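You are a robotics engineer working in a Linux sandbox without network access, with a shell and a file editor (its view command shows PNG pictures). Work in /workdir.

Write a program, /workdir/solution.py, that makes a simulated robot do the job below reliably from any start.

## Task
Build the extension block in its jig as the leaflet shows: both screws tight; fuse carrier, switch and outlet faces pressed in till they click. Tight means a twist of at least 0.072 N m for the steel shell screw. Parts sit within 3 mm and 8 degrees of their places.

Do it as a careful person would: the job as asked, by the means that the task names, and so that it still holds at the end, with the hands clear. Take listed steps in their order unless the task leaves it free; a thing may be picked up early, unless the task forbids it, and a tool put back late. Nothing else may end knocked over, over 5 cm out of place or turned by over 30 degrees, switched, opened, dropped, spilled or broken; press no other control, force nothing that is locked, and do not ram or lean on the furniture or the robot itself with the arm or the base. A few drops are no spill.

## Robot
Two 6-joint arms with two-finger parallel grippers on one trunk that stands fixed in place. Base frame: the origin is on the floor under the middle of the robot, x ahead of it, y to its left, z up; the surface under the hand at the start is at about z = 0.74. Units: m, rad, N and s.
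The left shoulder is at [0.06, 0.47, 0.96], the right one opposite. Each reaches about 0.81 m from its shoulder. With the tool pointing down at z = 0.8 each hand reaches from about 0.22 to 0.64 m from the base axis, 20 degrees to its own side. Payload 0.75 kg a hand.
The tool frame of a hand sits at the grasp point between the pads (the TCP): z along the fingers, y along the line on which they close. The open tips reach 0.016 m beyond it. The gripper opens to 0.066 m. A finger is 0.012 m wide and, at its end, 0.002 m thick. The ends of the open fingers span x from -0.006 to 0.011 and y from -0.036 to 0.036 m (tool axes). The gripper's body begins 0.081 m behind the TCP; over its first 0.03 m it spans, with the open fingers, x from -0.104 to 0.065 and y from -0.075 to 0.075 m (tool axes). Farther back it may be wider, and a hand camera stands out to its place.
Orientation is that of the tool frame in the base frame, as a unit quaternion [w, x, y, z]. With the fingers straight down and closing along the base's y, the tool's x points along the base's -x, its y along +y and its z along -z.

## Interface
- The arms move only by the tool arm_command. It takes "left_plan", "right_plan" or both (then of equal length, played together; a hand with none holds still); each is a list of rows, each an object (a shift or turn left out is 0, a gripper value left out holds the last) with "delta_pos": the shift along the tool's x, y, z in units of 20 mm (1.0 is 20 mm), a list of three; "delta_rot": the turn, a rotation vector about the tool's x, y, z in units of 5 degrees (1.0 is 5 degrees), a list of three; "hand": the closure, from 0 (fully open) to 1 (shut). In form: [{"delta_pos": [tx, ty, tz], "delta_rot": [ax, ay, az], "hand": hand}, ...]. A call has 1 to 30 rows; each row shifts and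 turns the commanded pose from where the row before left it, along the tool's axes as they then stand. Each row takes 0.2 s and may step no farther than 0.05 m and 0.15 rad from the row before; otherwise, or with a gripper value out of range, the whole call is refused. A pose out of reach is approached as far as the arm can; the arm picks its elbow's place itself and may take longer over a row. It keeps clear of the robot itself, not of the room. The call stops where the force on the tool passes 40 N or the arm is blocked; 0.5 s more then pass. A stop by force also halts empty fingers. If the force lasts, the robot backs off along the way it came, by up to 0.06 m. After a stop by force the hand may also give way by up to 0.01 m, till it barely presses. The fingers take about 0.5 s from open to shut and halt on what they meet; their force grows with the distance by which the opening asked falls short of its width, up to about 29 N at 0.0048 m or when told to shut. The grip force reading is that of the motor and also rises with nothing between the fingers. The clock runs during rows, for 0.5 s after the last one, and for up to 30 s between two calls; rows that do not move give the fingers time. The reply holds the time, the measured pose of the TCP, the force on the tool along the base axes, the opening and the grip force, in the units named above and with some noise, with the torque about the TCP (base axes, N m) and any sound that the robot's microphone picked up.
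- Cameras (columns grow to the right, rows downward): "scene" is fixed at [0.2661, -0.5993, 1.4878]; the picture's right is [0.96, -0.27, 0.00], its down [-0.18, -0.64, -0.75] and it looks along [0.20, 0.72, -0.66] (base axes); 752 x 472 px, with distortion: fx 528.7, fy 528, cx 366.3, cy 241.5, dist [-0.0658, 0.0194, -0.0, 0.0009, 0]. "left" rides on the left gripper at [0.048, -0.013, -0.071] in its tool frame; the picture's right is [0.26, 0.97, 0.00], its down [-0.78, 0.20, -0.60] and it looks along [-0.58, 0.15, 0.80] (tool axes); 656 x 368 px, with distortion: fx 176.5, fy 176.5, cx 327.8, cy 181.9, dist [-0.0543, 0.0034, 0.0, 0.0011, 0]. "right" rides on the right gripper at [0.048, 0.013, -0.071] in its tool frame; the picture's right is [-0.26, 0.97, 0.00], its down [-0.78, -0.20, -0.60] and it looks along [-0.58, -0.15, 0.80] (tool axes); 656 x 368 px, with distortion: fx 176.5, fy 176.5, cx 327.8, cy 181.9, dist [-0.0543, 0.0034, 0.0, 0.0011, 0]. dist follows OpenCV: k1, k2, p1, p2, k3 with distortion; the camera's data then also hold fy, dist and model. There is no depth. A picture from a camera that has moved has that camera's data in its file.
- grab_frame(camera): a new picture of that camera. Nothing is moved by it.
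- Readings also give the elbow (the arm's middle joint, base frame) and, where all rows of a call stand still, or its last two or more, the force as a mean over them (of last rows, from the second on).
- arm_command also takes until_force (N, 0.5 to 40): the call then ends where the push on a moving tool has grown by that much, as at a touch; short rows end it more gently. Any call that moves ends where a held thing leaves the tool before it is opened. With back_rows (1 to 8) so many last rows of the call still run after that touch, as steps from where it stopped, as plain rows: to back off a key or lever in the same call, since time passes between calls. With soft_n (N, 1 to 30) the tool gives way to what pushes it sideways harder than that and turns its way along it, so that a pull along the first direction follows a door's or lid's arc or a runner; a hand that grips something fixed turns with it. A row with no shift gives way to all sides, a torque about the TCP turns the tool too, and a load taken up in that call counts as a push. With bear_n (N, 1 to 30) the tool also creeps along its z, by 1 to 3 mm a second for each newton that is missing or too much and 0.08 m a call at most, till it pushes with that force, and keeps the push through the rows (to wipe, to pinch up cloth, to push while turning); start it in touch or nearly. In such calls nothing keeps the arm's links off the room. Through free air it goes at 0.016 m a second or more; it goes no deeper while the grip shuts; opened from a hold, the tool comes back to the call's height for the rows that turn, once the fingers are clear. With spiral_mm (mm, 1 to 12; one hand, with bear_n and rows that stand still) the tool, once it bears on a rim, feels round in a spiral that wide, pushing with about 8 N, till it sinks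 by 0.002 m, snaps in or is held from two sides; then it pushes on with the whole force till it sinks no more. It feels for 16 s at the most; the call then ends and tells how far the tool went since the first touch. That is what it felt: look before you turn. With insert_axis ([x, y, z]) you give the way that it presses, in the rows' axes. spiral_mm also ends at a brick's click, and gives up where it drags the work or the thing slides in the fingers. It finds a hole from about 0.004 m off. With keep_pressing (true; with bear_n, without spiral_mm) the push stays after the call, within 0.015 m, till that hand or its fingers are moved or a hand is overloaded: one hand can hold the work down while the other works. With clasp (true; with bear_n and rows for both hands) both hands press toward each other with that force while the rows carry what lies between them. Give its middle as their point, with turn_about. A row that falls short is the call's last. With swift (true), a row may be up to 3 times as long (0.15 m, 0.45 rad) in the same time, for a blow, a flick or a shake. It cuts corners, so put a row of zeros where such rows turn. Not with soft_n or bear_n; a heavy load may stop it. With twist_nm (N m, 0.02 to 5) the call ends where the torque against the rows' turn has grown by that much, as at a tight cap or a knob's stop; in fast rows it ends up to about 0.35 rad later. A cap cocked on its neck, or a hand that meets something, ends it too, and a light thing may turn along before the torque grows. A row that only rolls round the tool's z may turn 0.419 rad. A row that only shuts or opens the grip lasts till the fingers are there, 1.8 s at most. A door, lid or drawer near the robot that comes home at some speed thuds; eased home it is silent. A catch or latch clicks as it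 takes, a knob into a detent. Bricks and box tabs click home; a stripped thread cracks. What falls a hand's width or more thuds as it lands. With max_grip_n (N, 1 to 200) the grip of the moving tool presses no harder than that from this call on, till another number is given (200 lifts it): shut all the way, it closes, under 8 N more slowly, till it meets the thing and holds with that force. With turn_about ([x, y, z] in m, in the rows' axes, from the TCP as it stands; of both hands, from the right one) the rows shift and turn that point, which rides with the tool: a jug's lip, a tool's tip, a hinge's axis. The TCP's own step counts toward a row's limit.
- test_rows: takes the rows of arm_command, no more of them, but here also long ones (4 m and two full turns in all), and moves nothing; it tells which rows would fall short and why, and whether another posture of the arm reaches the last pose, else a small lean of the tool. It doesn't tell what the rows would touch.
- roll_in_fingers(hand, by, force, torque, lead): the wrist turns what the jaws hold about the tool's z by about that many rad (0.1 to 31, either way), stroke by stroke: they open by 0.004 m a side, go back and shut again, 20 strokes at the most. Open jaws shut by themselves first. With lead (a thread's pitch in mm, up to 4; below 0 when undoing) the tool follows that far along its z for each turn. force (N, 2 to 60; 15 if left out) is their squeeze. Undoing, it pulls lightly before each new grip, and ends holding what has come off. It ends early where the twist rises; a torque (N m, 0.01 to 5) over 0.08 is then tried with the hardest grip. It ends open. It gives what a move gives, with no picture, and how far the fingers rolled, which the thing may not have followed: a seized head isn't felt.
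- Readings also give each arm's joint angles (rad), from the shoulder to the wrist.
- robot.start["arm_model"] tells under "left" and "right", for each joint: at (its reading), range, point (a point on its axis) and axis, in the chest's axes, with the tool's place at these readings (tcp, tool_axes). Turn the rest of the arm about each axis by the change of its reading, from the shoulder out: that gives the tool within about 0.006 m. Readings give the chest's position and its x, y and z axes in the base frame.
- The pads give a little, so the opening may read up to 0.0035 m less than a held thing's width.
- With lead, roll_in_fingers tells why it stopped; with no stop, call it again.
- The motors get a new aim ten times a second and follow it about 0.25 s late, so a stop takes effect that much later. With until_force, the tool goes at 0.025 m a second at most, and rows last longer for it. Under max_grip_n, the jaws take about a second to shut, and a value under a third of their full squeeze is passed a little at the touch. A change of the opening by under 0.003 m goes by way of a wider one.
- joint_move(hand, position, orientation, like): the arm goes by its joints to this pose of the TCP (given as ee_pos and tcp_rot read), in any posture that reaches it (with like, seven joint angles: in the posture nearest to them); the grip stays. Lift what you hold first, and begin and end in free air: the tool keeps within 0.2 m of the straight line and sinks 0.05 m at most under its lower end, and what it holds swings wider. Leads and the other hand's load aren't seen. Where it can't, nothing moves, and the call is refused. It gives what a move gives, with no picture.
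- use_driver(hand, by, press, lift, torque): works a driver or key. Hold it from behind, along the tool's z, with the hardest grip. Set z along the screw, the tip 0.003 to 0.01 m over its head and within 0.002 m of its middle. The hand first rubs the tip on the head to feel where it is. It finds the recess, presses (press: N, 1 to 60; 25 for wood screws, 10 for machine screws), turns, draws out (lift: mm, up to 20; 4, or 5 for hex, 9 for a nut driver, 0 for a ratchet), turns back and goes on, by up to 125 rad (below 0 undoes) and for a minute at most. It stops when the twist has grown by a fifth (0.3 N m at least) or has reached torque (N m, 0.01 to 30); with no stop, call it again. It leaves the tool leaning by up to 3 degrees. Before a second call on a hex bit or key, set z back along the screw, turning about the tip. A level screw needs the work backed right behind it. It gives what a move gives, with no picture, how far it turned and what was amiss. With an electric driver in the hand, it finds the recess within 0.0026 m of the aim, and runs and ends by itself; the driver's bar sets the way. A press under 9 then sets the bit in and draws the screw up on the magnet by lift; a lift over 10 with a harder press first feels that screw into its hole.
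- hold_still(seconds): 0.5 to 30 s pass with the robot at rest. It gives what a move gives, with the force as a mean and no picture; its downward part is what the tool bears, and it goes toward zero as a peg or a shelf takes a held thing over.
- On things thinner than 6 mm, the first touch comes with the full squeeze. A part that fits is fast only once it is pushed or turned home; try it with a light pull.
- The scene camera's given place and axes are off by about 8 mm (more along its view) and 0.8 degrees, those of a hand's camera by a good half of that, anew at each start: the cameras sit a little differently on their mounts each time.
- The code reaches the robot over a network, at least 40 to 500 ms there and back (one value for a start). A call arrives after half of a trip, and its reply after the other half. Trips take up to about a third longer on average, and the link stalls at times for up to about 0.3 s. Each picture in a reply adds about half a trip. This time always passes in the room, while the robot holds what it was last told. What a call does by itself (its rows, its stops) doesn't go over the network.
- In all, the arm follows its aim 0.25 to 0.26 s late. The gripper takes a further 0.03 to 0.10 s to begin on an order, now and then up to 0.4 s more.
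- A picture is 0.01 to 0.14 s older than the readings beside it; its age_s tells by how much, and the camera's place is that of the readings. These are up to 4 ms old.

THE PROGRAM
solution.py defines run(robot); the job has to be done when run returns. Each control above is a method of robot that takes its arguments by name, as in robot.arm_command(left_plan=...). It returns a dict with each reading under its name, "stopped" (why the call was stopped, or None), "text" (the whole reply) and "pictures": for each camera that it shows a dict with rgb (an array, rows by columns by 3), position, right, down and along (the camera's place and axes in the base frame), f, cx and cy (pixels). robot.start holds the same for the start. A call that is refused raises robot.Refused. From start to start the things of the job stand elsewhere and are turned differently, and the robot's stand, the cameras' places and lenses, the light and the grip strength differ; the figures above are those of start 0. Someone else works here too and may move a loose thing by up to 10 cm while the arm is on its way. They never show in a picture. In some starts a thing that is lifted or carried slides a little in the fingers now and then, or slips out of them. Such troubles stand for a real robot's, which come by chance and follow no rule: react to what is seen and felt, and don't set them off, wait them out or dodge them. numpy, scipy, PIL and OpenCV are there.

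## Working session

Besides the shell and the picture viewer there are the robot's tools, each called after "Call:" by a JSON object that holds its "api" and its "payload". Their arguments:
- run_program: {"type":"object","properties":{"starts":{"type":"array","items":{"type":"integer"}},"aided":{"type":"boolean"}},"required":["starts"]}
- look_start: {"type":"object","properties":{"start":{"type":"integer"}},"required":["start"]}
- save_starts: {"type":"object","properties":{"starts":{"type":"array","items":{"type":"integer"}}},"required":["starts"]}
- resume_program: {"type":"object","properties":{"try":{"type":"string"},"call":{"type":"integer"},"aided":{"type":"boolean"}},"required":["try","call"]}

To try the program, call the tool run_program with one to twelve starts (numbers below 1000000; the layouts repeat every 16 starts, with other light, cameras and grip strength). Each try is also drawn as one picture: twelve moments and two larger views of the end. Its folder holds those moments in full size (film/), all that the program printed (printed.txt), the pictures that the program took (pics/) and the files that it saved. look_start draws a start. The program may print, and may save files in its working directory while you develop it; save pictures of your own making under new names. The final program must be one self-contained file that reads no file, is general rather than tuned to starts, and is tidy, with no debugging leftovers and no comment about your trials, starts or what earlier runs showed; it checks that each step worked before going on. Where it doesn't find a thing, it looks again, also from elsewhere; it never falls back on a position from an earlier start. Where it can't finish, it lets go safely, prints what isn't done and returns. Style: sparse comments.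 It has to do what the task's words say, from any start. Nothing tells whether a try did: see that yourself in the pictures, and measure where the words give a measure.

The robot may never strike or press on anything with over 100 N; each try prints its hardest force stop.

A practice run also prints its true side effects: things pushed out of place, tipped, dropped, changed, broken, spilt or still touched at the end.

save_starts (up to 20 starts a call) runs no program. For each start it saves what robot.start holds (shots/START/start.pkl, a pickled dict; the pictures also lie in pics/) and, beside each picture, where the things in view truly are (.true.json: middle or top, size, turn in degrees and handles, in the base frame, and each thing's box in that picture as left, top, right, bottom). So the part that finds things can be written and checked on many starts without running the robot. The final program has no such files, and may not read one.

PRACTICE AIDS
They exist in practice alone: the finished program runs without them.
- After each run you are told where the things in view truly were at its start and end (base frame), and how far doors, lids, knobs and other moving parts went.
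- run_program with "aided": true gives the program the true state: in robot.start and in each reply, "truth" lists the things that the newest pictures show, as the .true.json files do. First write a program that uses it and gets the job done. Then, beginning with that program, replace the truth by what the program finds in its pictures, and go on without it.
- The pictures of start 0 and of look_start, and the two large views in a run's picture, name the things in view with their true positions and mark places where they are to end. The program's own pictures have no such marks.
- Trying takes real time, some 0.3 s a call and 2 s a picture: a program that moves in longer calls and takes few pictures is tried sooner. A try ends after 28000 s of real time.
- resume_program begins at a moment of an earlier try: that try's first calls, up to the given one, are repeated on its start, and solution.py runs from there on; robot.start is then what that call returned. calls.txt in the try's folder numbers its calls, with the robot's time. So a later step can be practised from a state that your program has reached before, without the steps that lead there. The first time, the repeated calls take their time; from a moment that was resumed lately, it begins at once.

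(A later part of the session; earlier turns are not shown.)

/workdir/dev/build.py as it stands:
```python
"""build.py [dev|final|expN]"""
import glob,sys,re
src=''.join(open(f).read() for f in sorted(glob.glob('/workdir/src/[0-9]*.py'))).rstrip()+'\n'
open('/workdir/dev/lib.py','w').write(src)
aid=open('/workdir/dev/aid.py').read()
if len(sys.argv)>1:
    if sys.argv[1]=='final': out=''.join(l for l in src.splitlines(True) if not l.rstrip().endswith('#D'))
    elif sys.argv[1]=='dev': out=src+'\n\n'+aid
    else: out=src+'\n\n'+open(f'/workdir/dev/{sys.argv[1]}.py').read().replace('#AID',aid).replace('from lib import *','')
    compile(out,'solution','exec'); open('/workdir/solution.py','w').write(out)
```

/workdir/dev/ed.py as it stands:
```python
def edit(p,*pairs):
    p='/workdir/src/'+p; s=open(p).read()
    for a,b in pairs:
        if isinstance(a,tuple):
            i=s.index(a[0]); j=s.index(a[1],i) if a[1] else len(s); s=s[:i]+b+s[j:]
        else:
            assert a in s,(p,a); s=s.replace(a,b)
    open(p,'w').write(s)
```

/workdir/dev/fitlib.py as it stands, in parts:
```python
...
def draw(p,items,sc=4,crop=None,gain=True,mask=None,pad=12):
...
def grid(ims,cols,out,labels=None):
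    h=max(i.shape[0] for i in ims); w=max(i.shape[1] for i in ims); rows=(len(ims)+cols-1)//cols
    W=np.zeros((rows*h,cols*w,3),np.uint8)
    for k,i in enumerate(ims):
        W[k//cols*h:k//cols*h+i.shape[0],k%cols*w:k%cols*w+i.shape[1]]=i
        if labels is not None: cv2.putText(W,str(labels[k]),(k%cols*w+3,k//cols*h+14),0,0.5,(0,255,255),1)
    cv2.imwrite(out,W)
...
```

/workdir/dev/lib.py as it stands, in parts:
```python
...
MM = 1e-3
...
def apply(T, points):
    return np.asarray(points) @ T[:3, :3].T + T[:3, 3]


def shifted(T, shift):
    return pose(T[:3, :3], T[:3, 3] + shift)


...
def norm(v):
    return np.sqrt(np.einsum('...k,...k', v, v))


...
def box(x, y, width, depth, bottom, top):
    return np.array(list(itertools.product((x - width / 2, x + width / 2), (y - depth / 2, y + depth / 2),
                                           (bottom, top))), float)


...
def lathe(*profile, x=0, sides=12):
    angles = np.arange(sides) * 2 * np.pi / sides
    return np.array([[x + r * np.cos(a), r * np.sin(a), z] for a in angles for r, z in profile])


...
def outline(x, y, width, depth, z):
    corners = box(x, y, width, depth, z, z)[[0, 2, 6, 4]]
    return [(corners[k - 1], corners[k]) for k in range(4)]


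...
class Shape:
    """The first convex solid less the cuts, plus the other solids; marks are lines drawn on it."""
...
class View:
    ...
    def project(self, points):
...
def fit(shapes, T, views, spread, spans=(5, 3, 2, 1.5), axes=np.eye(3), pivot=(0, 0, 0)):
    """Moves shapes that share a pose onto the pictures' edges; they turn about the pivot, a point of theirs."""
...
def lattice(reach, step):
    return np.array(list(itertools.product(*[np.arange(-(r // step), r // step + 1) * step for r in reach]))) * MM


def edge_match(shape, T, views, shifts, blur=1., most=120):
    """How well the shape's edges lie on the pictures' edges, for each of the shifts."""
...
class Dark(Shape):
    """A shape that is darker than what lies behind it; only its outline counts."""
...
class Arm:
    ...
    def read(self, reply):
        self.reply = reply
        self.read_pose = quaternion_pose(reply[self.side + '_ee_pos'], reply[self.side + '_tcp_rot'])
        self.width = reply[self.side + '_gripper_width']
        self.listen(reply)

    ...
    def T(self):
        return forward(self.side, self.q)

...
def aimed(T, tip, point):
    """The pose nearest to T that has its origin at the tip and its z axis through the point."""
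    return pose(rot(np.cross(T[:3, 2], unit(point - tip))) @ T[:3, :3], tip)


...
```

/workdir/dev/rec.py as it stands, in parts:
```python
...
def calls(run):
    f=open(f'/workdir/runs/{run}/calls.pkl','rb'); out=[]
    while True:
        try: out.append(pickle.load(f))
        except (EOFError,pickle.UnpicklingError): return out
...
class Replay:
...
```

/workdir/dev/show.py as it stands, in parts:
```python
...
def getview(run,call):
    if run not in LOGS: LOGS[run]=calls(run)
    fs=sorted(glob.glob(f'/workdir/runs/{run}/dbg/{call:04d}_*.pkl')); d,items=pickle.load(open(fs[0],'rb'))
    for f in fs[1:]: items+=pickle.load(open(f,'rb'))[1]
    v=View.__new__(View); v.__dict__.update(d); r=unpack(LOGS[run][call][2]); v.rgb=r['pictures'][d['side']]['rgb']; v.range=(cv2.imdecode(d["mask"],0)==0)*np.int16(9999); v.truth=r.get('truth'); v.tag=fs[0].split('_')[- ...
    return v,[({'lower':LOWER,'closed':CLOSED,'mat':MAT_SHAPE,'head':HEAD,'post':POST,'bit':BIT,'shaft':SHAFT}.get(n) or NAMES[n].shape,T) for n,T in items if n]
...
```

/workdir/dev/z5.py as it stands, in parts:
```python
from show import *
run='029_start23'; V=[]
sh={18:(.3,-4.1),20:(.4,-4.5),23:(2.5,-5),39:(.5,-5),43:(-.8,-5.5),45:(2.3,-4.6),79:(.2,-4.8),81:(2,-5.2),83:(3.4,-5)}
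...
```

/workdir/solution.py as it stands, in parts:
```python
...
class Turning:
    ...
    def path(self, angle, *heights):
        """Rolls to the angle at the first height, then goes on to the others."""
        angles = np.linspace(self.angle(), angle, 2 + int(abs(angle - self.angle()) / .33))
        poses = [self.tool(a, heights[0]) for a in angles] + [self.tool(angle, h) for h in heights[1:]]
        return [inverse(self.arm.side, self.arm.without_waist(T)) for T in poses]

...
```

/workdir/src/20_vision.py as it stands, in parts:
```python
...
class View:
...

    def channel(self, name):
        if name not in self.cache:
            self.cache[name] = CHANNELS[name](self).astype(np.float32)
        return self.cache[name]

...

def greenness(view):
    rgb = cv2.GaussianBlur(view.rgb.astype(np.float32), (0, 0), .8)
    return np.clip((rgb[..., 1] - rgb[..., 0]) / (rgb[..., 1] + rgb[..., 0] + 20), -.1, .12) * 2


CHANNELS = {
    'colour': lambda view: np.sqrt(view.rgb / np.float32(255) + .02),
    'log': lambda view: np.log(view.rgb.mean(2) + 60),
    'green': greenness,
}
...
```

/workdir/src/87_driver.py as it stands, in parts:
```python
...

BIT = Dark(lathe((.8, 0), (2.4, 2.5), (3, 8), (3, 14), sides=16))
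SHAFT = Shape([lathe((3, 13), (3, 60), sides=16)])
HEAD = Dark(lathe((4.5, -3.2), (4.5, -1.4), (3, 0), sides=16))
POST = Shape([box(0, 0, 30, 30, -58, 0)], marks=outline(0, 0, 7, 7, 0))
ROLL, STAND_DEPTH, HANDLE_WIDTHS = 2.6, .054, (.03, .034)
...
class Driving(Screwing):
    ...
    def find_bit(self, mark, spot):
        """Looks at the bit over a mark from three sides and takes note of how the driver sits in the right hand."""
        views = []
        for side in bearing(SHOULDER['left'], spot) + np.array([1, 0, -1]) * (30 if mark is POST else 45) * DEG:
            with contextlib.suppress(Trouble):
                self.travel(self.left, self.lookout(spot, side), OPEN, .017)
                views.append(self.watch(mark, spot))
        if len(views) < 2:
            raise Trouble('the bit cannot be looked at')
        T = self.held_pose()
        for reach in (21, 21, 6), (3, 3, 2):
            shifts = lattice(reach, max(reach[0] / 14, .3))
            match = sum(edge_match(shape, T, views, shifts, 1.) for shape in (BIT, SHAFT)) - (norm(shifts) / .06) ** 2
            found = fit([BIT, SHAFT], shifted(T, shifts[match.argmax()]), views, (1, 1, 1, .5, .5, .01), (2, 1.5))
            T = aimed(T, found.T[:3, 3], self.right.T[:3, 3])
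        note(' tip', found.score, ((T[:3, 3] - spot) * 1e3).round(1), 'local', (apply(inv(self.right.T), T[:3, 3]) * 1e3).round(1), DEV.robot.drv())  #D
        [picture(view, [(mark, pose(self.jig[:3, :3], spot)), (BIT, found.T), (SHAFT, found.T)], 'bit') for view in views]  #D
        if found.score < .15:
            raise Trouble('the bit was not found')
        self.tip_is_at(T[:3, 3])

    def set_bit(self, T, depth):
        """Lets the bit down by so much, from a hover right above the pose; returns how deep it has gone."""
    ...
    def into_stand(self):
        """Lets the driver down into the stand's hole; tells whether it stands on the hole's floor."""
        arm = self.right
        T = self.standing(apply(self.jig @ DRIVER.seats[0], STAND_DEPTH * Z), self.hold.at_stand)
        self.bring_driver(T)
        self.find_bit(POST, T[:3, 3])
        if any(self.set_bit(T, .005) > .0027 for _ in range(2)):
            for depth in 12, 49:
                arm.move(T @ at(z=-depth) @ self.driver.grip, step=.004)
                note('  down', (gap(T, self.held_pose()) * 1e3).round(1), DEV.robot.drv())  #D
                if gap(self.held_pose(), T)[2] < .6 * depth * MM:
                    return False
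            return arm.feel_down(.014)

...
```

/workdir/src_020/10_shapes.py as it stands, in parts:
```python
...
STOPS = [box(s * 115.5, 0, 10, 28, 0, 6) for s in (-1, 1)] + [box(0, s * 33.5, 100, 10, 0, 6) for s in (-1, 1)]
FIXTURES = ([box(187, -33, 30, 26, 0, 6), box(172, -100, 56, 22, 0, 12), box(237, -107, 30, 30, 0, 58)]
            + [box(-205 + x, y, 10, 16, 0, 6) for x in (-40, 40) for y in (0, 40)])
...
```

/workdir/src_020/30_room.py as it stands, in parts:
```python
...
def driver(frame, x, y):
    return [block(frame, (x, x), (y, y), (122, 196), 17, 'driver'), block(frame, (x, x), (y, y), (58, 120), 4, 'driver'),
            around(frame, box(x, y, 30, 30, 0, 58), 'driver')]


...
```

```bash
cd /workdir/dev; cat > z6.py <<'E'
from show import *
run='029_start23'
sh={18:(.3,-4.1),20:(.4,-4.5),23:(2.5,-5),39:(.5,-5),43:(-.8,-5.5),45:(2.3,-4.6),79:(.2,-4.8),81:(2,-5.2),83:(3.4,-5)}
P=Shape([box(0,0,32.7,32.7,-58,0)],marks=outline(0,0,7.5,7.5,0)); V={}
for c in sh:
    v,items=getview(run,c); v.T=shifted(v.T,np.r_[sh[c],0]*MM); T=items[0][1]; shifts=lattice((8,8,0),1)
    U=shifted(T,shifts[np.argmax(edge_match(P,T,[v],shifts,.9)-(norm(shifts)/.032)**2)])
    f=fit([P],U,[v],(1,1,.1,.01,.01,.01),(2,1.5)); v.T=shifted(v.T,(T-f.T)[:3,3]); V[c]=v,T,items[1][1]
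ims=[]
for r,L,R in (3,14,3),(2.6,13,2.9),(2.5,13,2.7),(2.7,12,2.7):
  B=Dark(lathe((.7,0),(r-.4,2.5),(r,8),(r,L),sides=16)); S=Shape([lathe((R,13),(R,60),sides=16)])
  for cs in (18,20,23),(39,43,45),(79,81,83):
    views=[V[c][0] for c in cs]; spot=V[cs[0]][1][:3,3]; T=V[cs[0]][2]; hand=apply(T,.158*Z)
    for reach in (21,21,7),(3,3,2):
        shifts=lattice(reach,max(reach[0]/14,.3))
        match=sum(edge_match(s,T,views,shifts,1.) for s in (B,S))-(norm(shifts)/.06)**2
        f=fit([B,S],shifted(T,shifts[match.argmax()]),views,(1,1,1,.5,.5,.01),(2,1.5)); T=aimed(T,f.T[:3,3],hand)
    print(r,L,R,cs,round(f.score,2),match.max().round(2),((T[:3,3]-spot)*1e3).round(1))
    if r==2.6:
        for v in views:
            p=np.clip(v.project(T[:3,3]).astype(int),45,[611,323]); ims.append(draw(v,[(P,V[cs[0]][1]),(B,f.T),(S,f.T)],size=330,crop=[p[0]-45,p[1]-45,p[0]+45,p[1]+45]))
grid(ims,3,labels=list(sh))
E
python3 z6.py
```

```text
3 14 3 (18, 20, 23) 0.37 1.13 [ 4.2 -7.6  9. ]
3 14 3 (39, 43, 45) 0.49 1.36 [ -3.3 -24.    7.3]
3 14 3 (79, 81, 83) 0.57 1.38 [ 0.   8.  10.7]
2.6 13 2.9 (18, 20, 23) 0.43 1.22 [ 4.1 -7.9  8.8]
2.6 13 2.9 (39, 43, 45) 0.58 1.43 [ -3.1 -24.3   6.6]
2.6 13 2.9 (79, 81, 83) 0.62 1.4 [-0.1  8.2 10.8]
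2.5 13 2.7 (18, 20, 23) 0.41 1.22 [ 4.1 -7.6  9. ]
2.5 13 2.7 (39, 43, 45) 0.56 1.43 [ -3.1 -24.4   6.6]
2.5 13 2.7 (79, 81, 83) 0.47 1.36 [-0.1  8.3 10.9]
2.7 12 2.7 (18, 20, 23) 0.42 1.24 [ 4.1 -7.5  9.5]
2.7 12 2.7 (39, 43, 45) 0.57 1.44 [ -3.1 -24.3   7.4]
2.7 12 2.7 (79, 81, 83) 0.47 1.35 [-0.1  8.4 11.6]
```

View /workdir/v/a.png

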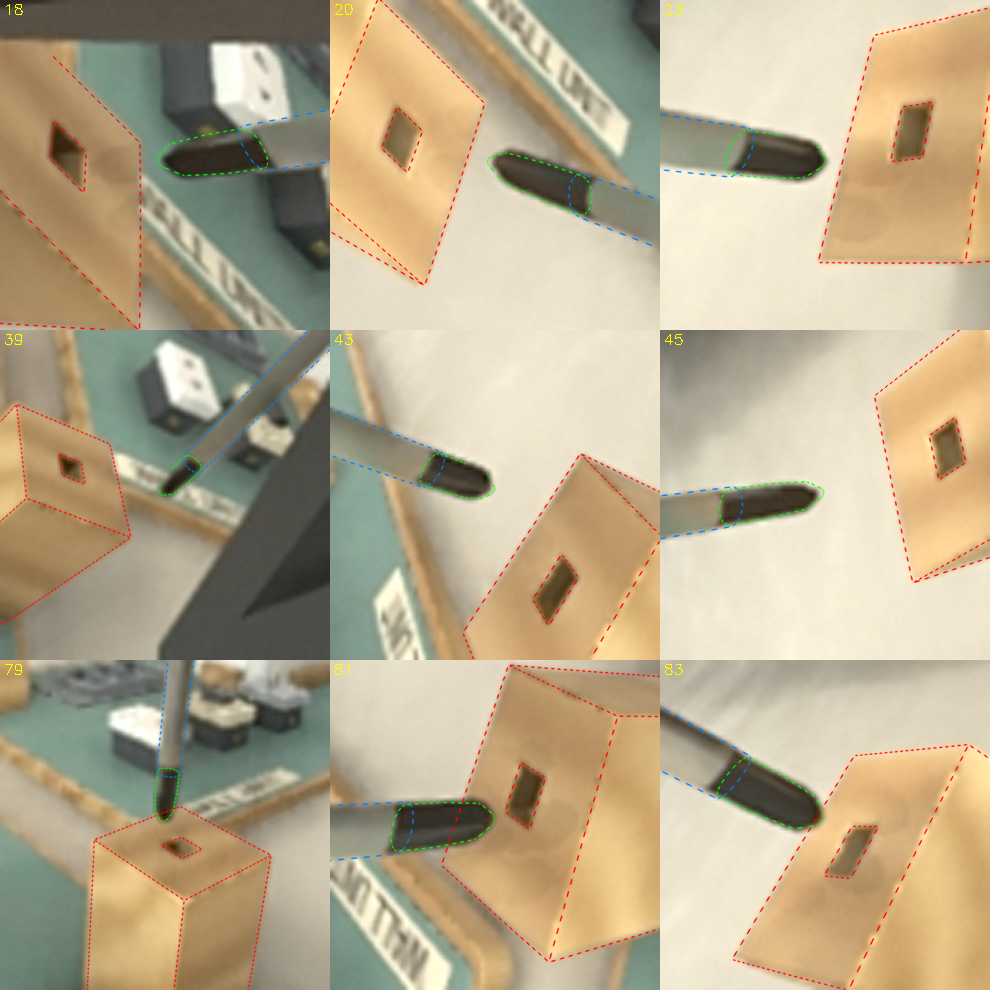

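```bash
cd /workdir/dev; PYTHONPATH=. python3 - <<'E'
from ed import edit
edit('87_driver.py',
 ("lathe((.8, 0), (2.4, 2.5), (3, 8), (3, 14), sides=16)","lathe((.7, 0), (2.2, 2.5), (2.7, 8), (2.7, 13), sides=16)"),
 ("lathe((3, 13), (3, 60), sides=16)","lathe((2.9, 13), (2.9, 60), sides=16)"),
 ("box(0, 0, 30, 30, -58, 0)], marks=outline(0, 0, 7, 7, 0)","box(0, 0, 32.7, 32.7, -58, 0)], marks=outline(0, 0, 7.5, 7.5, 0)"),
 ("if any(self.set_bit(T, .005) > .0027 for _ in range(2)):","if self.set_bit(T, .005) > .0025:"),
 ("for reach in (21, 21, 6), (3, 3, 2):","for reach in (24, 24, 6), (3, 3, 2):"),
 ("max(reach[0] / 14, .3)","max(reach[0] / 16, .3)"))
edit('10_shapes.py',("box(237, -107, 30, 30, 0, 58)","box(237, -107, 33, 33, 0, 58)")) if 'box(237, -107, 30, 30' in open('../src/10_shapes.py').read() else edit('15_parts.py',("box(237, -107, 30, 30, 0, 58)","box(237, -107, 33, 33, 0, 58)"))
edit('30_room.py',("box(x, y, 30, 30, 0, 58)","box(x, y, 33, 33, 0, 58)"))
E
python3 build.py dev; cat dryall.sh; cat rec.py; (sh dryall.sh 3 6 & sleep 20; ps -eo rss,cmd | grep -i python | head; wait); tail -n 3 /tmp/dry3/log.txt /tmp/dry6/log.txt; free -m
```

```text
cd /workdir/dev; echo "$@" | tr ' ' '\n' | xargs -P2 -I{} sh -c 'timeout 280 python3 dry.py {} 2>&1 | tail -3 | tr "\n" " "; echo "L{} shifts $(grep -c "set down" /tmp/dry{}/log.txt) $(grep TROUBLE /tmp/dry{}/log.txt | cut -d] -f2 | sort | uniq -c | tr -s " \n" " ") costs $(grep -E "\] pick" /tmp/dry{}/log.txt | sed -E "s/.*pick (.*) (left|right) cost ([0-9.]+).*/\1:\3/" | awk -F: "\$2>3" | tr "\n" " ")"'
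"""dev: records every call of a run; replays it offline"""
import pickle,os,time,copy,glob,cv2
class Rec:
    def __init__(s,robot):
        s.r=robot; s.start=robot.start; s.Refused=robot.Refused; s.n=0; s.f=open('calls.pkl','wb'); s.put('start',{},robot.start); s.t=time.process_time()
    def put(s,name,kw,r):
        r=dict(r)
        if r.get('pictures'): r['pictures']={k:dict(p,rgb=cv2.imencode('.png',p['rgb'])[1]) for k,p in r['pictures'].items()}
        pickle.dump((name,kw,r),s.f); s.f.flush()
    def __getattr__(s,name):
        def call(**kw):
            r=getattr(s.r,name)(**kw); s.n+=1; s.put(name,kw,r); return r
        return call
    def __reduce__(s): return (str,('robot',))
def calls(run):
    f=open(f'/workdir/runs/{run}/calls.pkl','rb'); out=[]
    while True:
        try: out.append(pickle.load(f))
        except (EOFError,pickle.UnpicklingError): return out
def unpack(r):
    if r.get('pictures'): r=dict(r,pictures={k:dict(p,rgb=cv2.imdecode(p['rgb'],1)) for k,p in r['pictures'].items()})
    return r
class End(BaseException): pass
class Replay:
    Refused=KeyError
    def __init__(s,run,stop=10**9): s.L=calls(run); s.start=unpack(s.L[0][2]); s.n=0; s.stop=stop
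    def __getattr__(s,name):
        if name.startswith('__'): raise AttributeError(name)
        def call(**kw):
            s.n+=1
            if s.n>=min(len(s.L),s.stop): raise End('end')
            if s.L[s.n][0]!=name or set(kw)!=set(s.L[s.n][1]): raise End(f'diverged at {s.n}: {name} vs {s.L[s.n][0]}')
            return unpack(s.L[s.n][2])
        return call
    def __reduce__(s): return (str,('robot',))
 2420 xargs -P2 -I{} sh -c timeout 280 python3 dry.py {} 2>&1 | tail -3 | tr "\n" " "; echo "L{} shifts $(grep -c "set down" /tmp/dry{}/log.txt) $(grep TROUBLE /tmp/dry{}/log.txt | cut -d] -f2 | sort | uniq -c | tr -s " \n" " ") costs $(grep -E "\] pick" /tmp/dry{}/log.txt | sed -E "s/.*pick (.*) (left|right) cost ([0-9.]+).*/\1:\3/" | awk -F: "\$2>3" | tr "\n" " ")"
 4168 sh -c timeout 280 python3 dry.py 3 2>&1 | tail -3 | tr "\n" " "; echo "L3 shifts $(grep -c "set down" /tmp/dry3/log.txt) $(grep TROUBLE /tmp/dry3/log.txt | cut -d] -f2 | sort | uniq -c | tr -s " \n" " ") costs $(grep -E "\] pick" /tmp/dry3/log.txt | sed -E "s/.*pick (.*) (left|right) cost ([0-9.]+).*/\1:\3/" | awk -F: "\$2>3" | tr "\n" " ")"
 3272 timeout 280 python3 dry.py 3
 4248 sh -c timeout 280 python3 dry.py 6 2>&1 | tail -3 | tr "\n" " "; echo "L6 shifts $(grep -c "set down" /tmp/dry6/log.txt) $(grep TROUBLE /tmp/dry6/log.txt | cut -d] -f2 | sort | uniq -c | tr -s " \n" " ") costs $(grep -E "\] pick" /tmp/dry6/log.txt | sed -E "s/.*pick (.*) (left|right) cost ([0-9.]+).*/\1:\3/" | awk -F: "\$2>3" | tr "\n" " ")"
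 3228 timeout 280 python3 dry.py 6
 2716 grep -i python
6 cpu 29 time 1912 calls 1083 pics 142 L6 shifts 7  costs switch:6.63 switch:3.02 
3 cpu 32 time 1835 calls 1064 pics 141 L3 shifts 5  costs fuse carrier:3.86 switch:9.74 switch:3.43 screw:3.32 screw:3.65 
==> /tmp/dry3/log.txt <==
[1047 1788s c31]  slide [ 0.4 -0.1  2.9] [0.4 0.1 2.6] [[2.6, -1.3, -2.5], [2.2, 1.0, -2.5]] [[-0.9, 0.5, 0.1], [0.1, 0.0, 0.2]] [None, None]
[1062 1826s c31] jig 0.75 [0. 0. 0. 0. 0. 0.]
[1064 1835s c32] END 0 [-0.4  0.   0.   0.   0.   0. ]

==> /tmp/dry6/log.txt <==
[1067 1867s c29]  slide [0.2 0.  2.1] [0.3 0.  2.3] [[2.1, -0.8, -2.5], [1.7, 1.6, -2.5]] [[0.5, -0.8, -0.3], [-0.2, 0.0, -0.3]] [None, None]
[1081 1904s c29] jig 0.75 [0. 0. 0. 0. 0. 0.]
[1083 1912s c29] END 0 [-0.2 -0.   0.   0.   0.   0. ]
               total        used        free      shared  buff/cache   available
Mem:            3984         397        3500          13         328        3587
Swap:              0           0           0
```

```bash
cd /workdir/dev; cat > mem.py <<'E'
import os,sys,resource
os.makedirs('/tmp/mem',exist_ok=True); os.chdir('/tmp/mem'); sys.path.insert(0,'/workdir'); sys.path.insert(0,'/workdir/dev')
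import solution as S, rec
S.Rec=lambda r:r
try: S.run(rec.Replay('021_start23',200))
except BaseException as e: print(repr(e))
print(resource.getrusage(0).ru_maxrss/1e3, os.path.getsize('/workdir/runs/021_start23/calls.pkl')/1e6)
E
timeout 100 python3 mem.py; tail -2 /tmp/mem/log.txt; df -h /workdir | tail -1; grep -n "cache" ../src/*.py | cut -c1-160
```

```text
End('diverged at 113: joint_move vs arm_command')
474.716 33.590247
[109 262s c33]   at [ -1.6   0.4  -0.7  -1.6   6.4 -22. ]
[110 264s c33]   width 8.0 [ -1.7   0.6  -0.9   0.1   5.5 -22. ]
/dev/vda        252G  4.7G   77G   6% /
../src/20_vision.py:12:        self.cache, self.board = {}, None
../src/20_vision.py:41:        if name not in self.cache:
../src/20_vision.py:42:            self.cache[name] = CHANNELS[name](self).astype(np.float32)
../src/20_vision.py:43:        return self.cache[name]
../src/20_vision.py:46:        if (name, blur) not in self.cache:
../src/20_vision.py:48:            self.cache[name, blur] = [np.atleast_3d(g) * blur for g in np.gradient(image, axis=(1, 0))]
../src/20_vision.py:49:        return self.cache[name, blur]
../src/30_room.py:17:@functools.lru_cache(200)
../src/55_finding.py:40:    if 'mat' not in view.cache:
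../src/55_finding.py:45:        view.cache.update({name: (255 * part / total).astype(np.uint8) for name, part in odds.items()})
../src/55_finding.py:46:        view.cache['redness'] = np.clip(150 * (tint[..., 0] + .5), 0, 255).astype(np.uint8)
../src/55_finding.py:47:    if colours == ['steel'] and 'steel' not in view.cache:
../src/55_finding.py:48:        view.cache['steel'] = (255 * speckle(tints(view))).astype(np.uint8)
../src/55_finding.py:49:    return sum(view.cache[name] for name in colours)
../src/55_finding.py:375:            view.cache.clear()
```

```bash
cd /workdir; for d in runs/021_*; do echo $d $(stat -c '%w' $d/log.txt | cut -c12-19) $(stat -c '%y' $d/log.txt | cut -c12-19) $(tail -1 $d/log.txt | cut -c1-30) $(ls $d/pics | grep -c png); done; for d in runs/028* runs/029*; do echo $d $(stat -c '%w' $d/log.txt | cut -c12-19) $(stat -c '%y' $d/log.txt | cut -c12-19) $(head -1 $d/log.txt | cut -c1-20) $(tail -1 $d/log.txt | cut -c1-30) $(ls $d/pics | grep -c png); done
cd dev; PYTHONPATH=. python3 - <<'E'
from ed import edit
edit('20_vision.py',(("    def channel(self, name):","def greenness"),'''    @functools.lru_cache(16)
    def channel(self, name):
        return CHANNELS[name](self).astype(np.float32)

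    @functools.lru_cache(6)
    def gradient(self, name, blur):
        image = cv2.GaussianBlur(self.channel(name), (0, 0), blur)
        return [np.atleast_3d(g) * blur for g in np.gradient(image, axis=(1, 0))]


'''))
E
sed -n 36,56p ../src/20_vision.py; python3 build.py dev;  timeout 100 python3 mem.py; tail -2 /tmp/mem/log.txt
```

```text
runs/021_start17 12:53:06 13:39:36 [1146 2141s c128] END 4 [ 1. 253
runs/021_start20 12:53:37 13:43:01 [1069 1938s c54] END 0 [-0.2 95
runs/021_start22 12:53:48 13:05:09 [325 637s c45] END 13 [0. 0. 0 50
runs/021_start23 12:53:56 13:43:59 [968 2044s c57] END 0 [ 0.9 92
runs/021_start24 12:52:53 13:45:32 [1030 2052s c64] END 0 [-0.1 102
runs/021_start28 12:53:42 13:49:33 [1168 2386s c130] END 0 [-0.9 137
runs/021_start29 12:53:20 13:41:45 [999 2173s c111] END 4 [ 0.4 - 179
runs/021_start31 12:52:55 13:45:07 [1038 2036s c59] END 0 [ -0.4 96
runs/028_start23 15:35:00 16:01:42 [6 1376s c1] look [605 2628s c27] jig 0.48 [-0.8 57
runs/029_start23 16:05:59 16:09:36 [6 1377s c1] look [95 1594s c6] returned drv [ 2 14
            local, eye = apply(self.board, points), apply(self.board, self.T[:3, 3])
            inside &= (local[..., 2] > -.002) | (inside_board(local + (eye - local) * -local[..., 2:] / eye[2]) < 0)
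        return inside & (np.hypot(offset[..., 0], offset[..., 1]) < reach * MM)

    @functools.lru_cache(16)
    def channel(self, name):
        return CHANNELS[name](self).astype(np.float32)

    @functools.lru_cache(6)
    def gradient(self, name, blur):
        image = cv2.GaussianBlur(self.channel(name), (0, 0), blur)
        return [np.atleast_3d(g) * blur for g in np.gradient(image, axis=(1, 0))]


def greenness(view):
    rgb = cv2.GaussianBlur(view.rgb.astype(np.float32), (0, 0), .8)
    return np.clip((rgb[..., 1] - rgb[..., 0]) / (rgb[..., 1] + rgb[..., 0] + 20), -.1, .12) * 2


CHANNELS = {
    'colour': lambda view: np.sqrt(view.rgb / np.float32(255) + .02),
End('diverged at 113: joint_move vs arm_command')
370.972 33.590247
[109 262s c36]   at [ -1.6   0.4  -0.7  -1.6   6.4 -22. ]
[110 264s c36]   width 8.0 [ -1.7   0.6  -0.9   0.1   5.5 -22. ]
```

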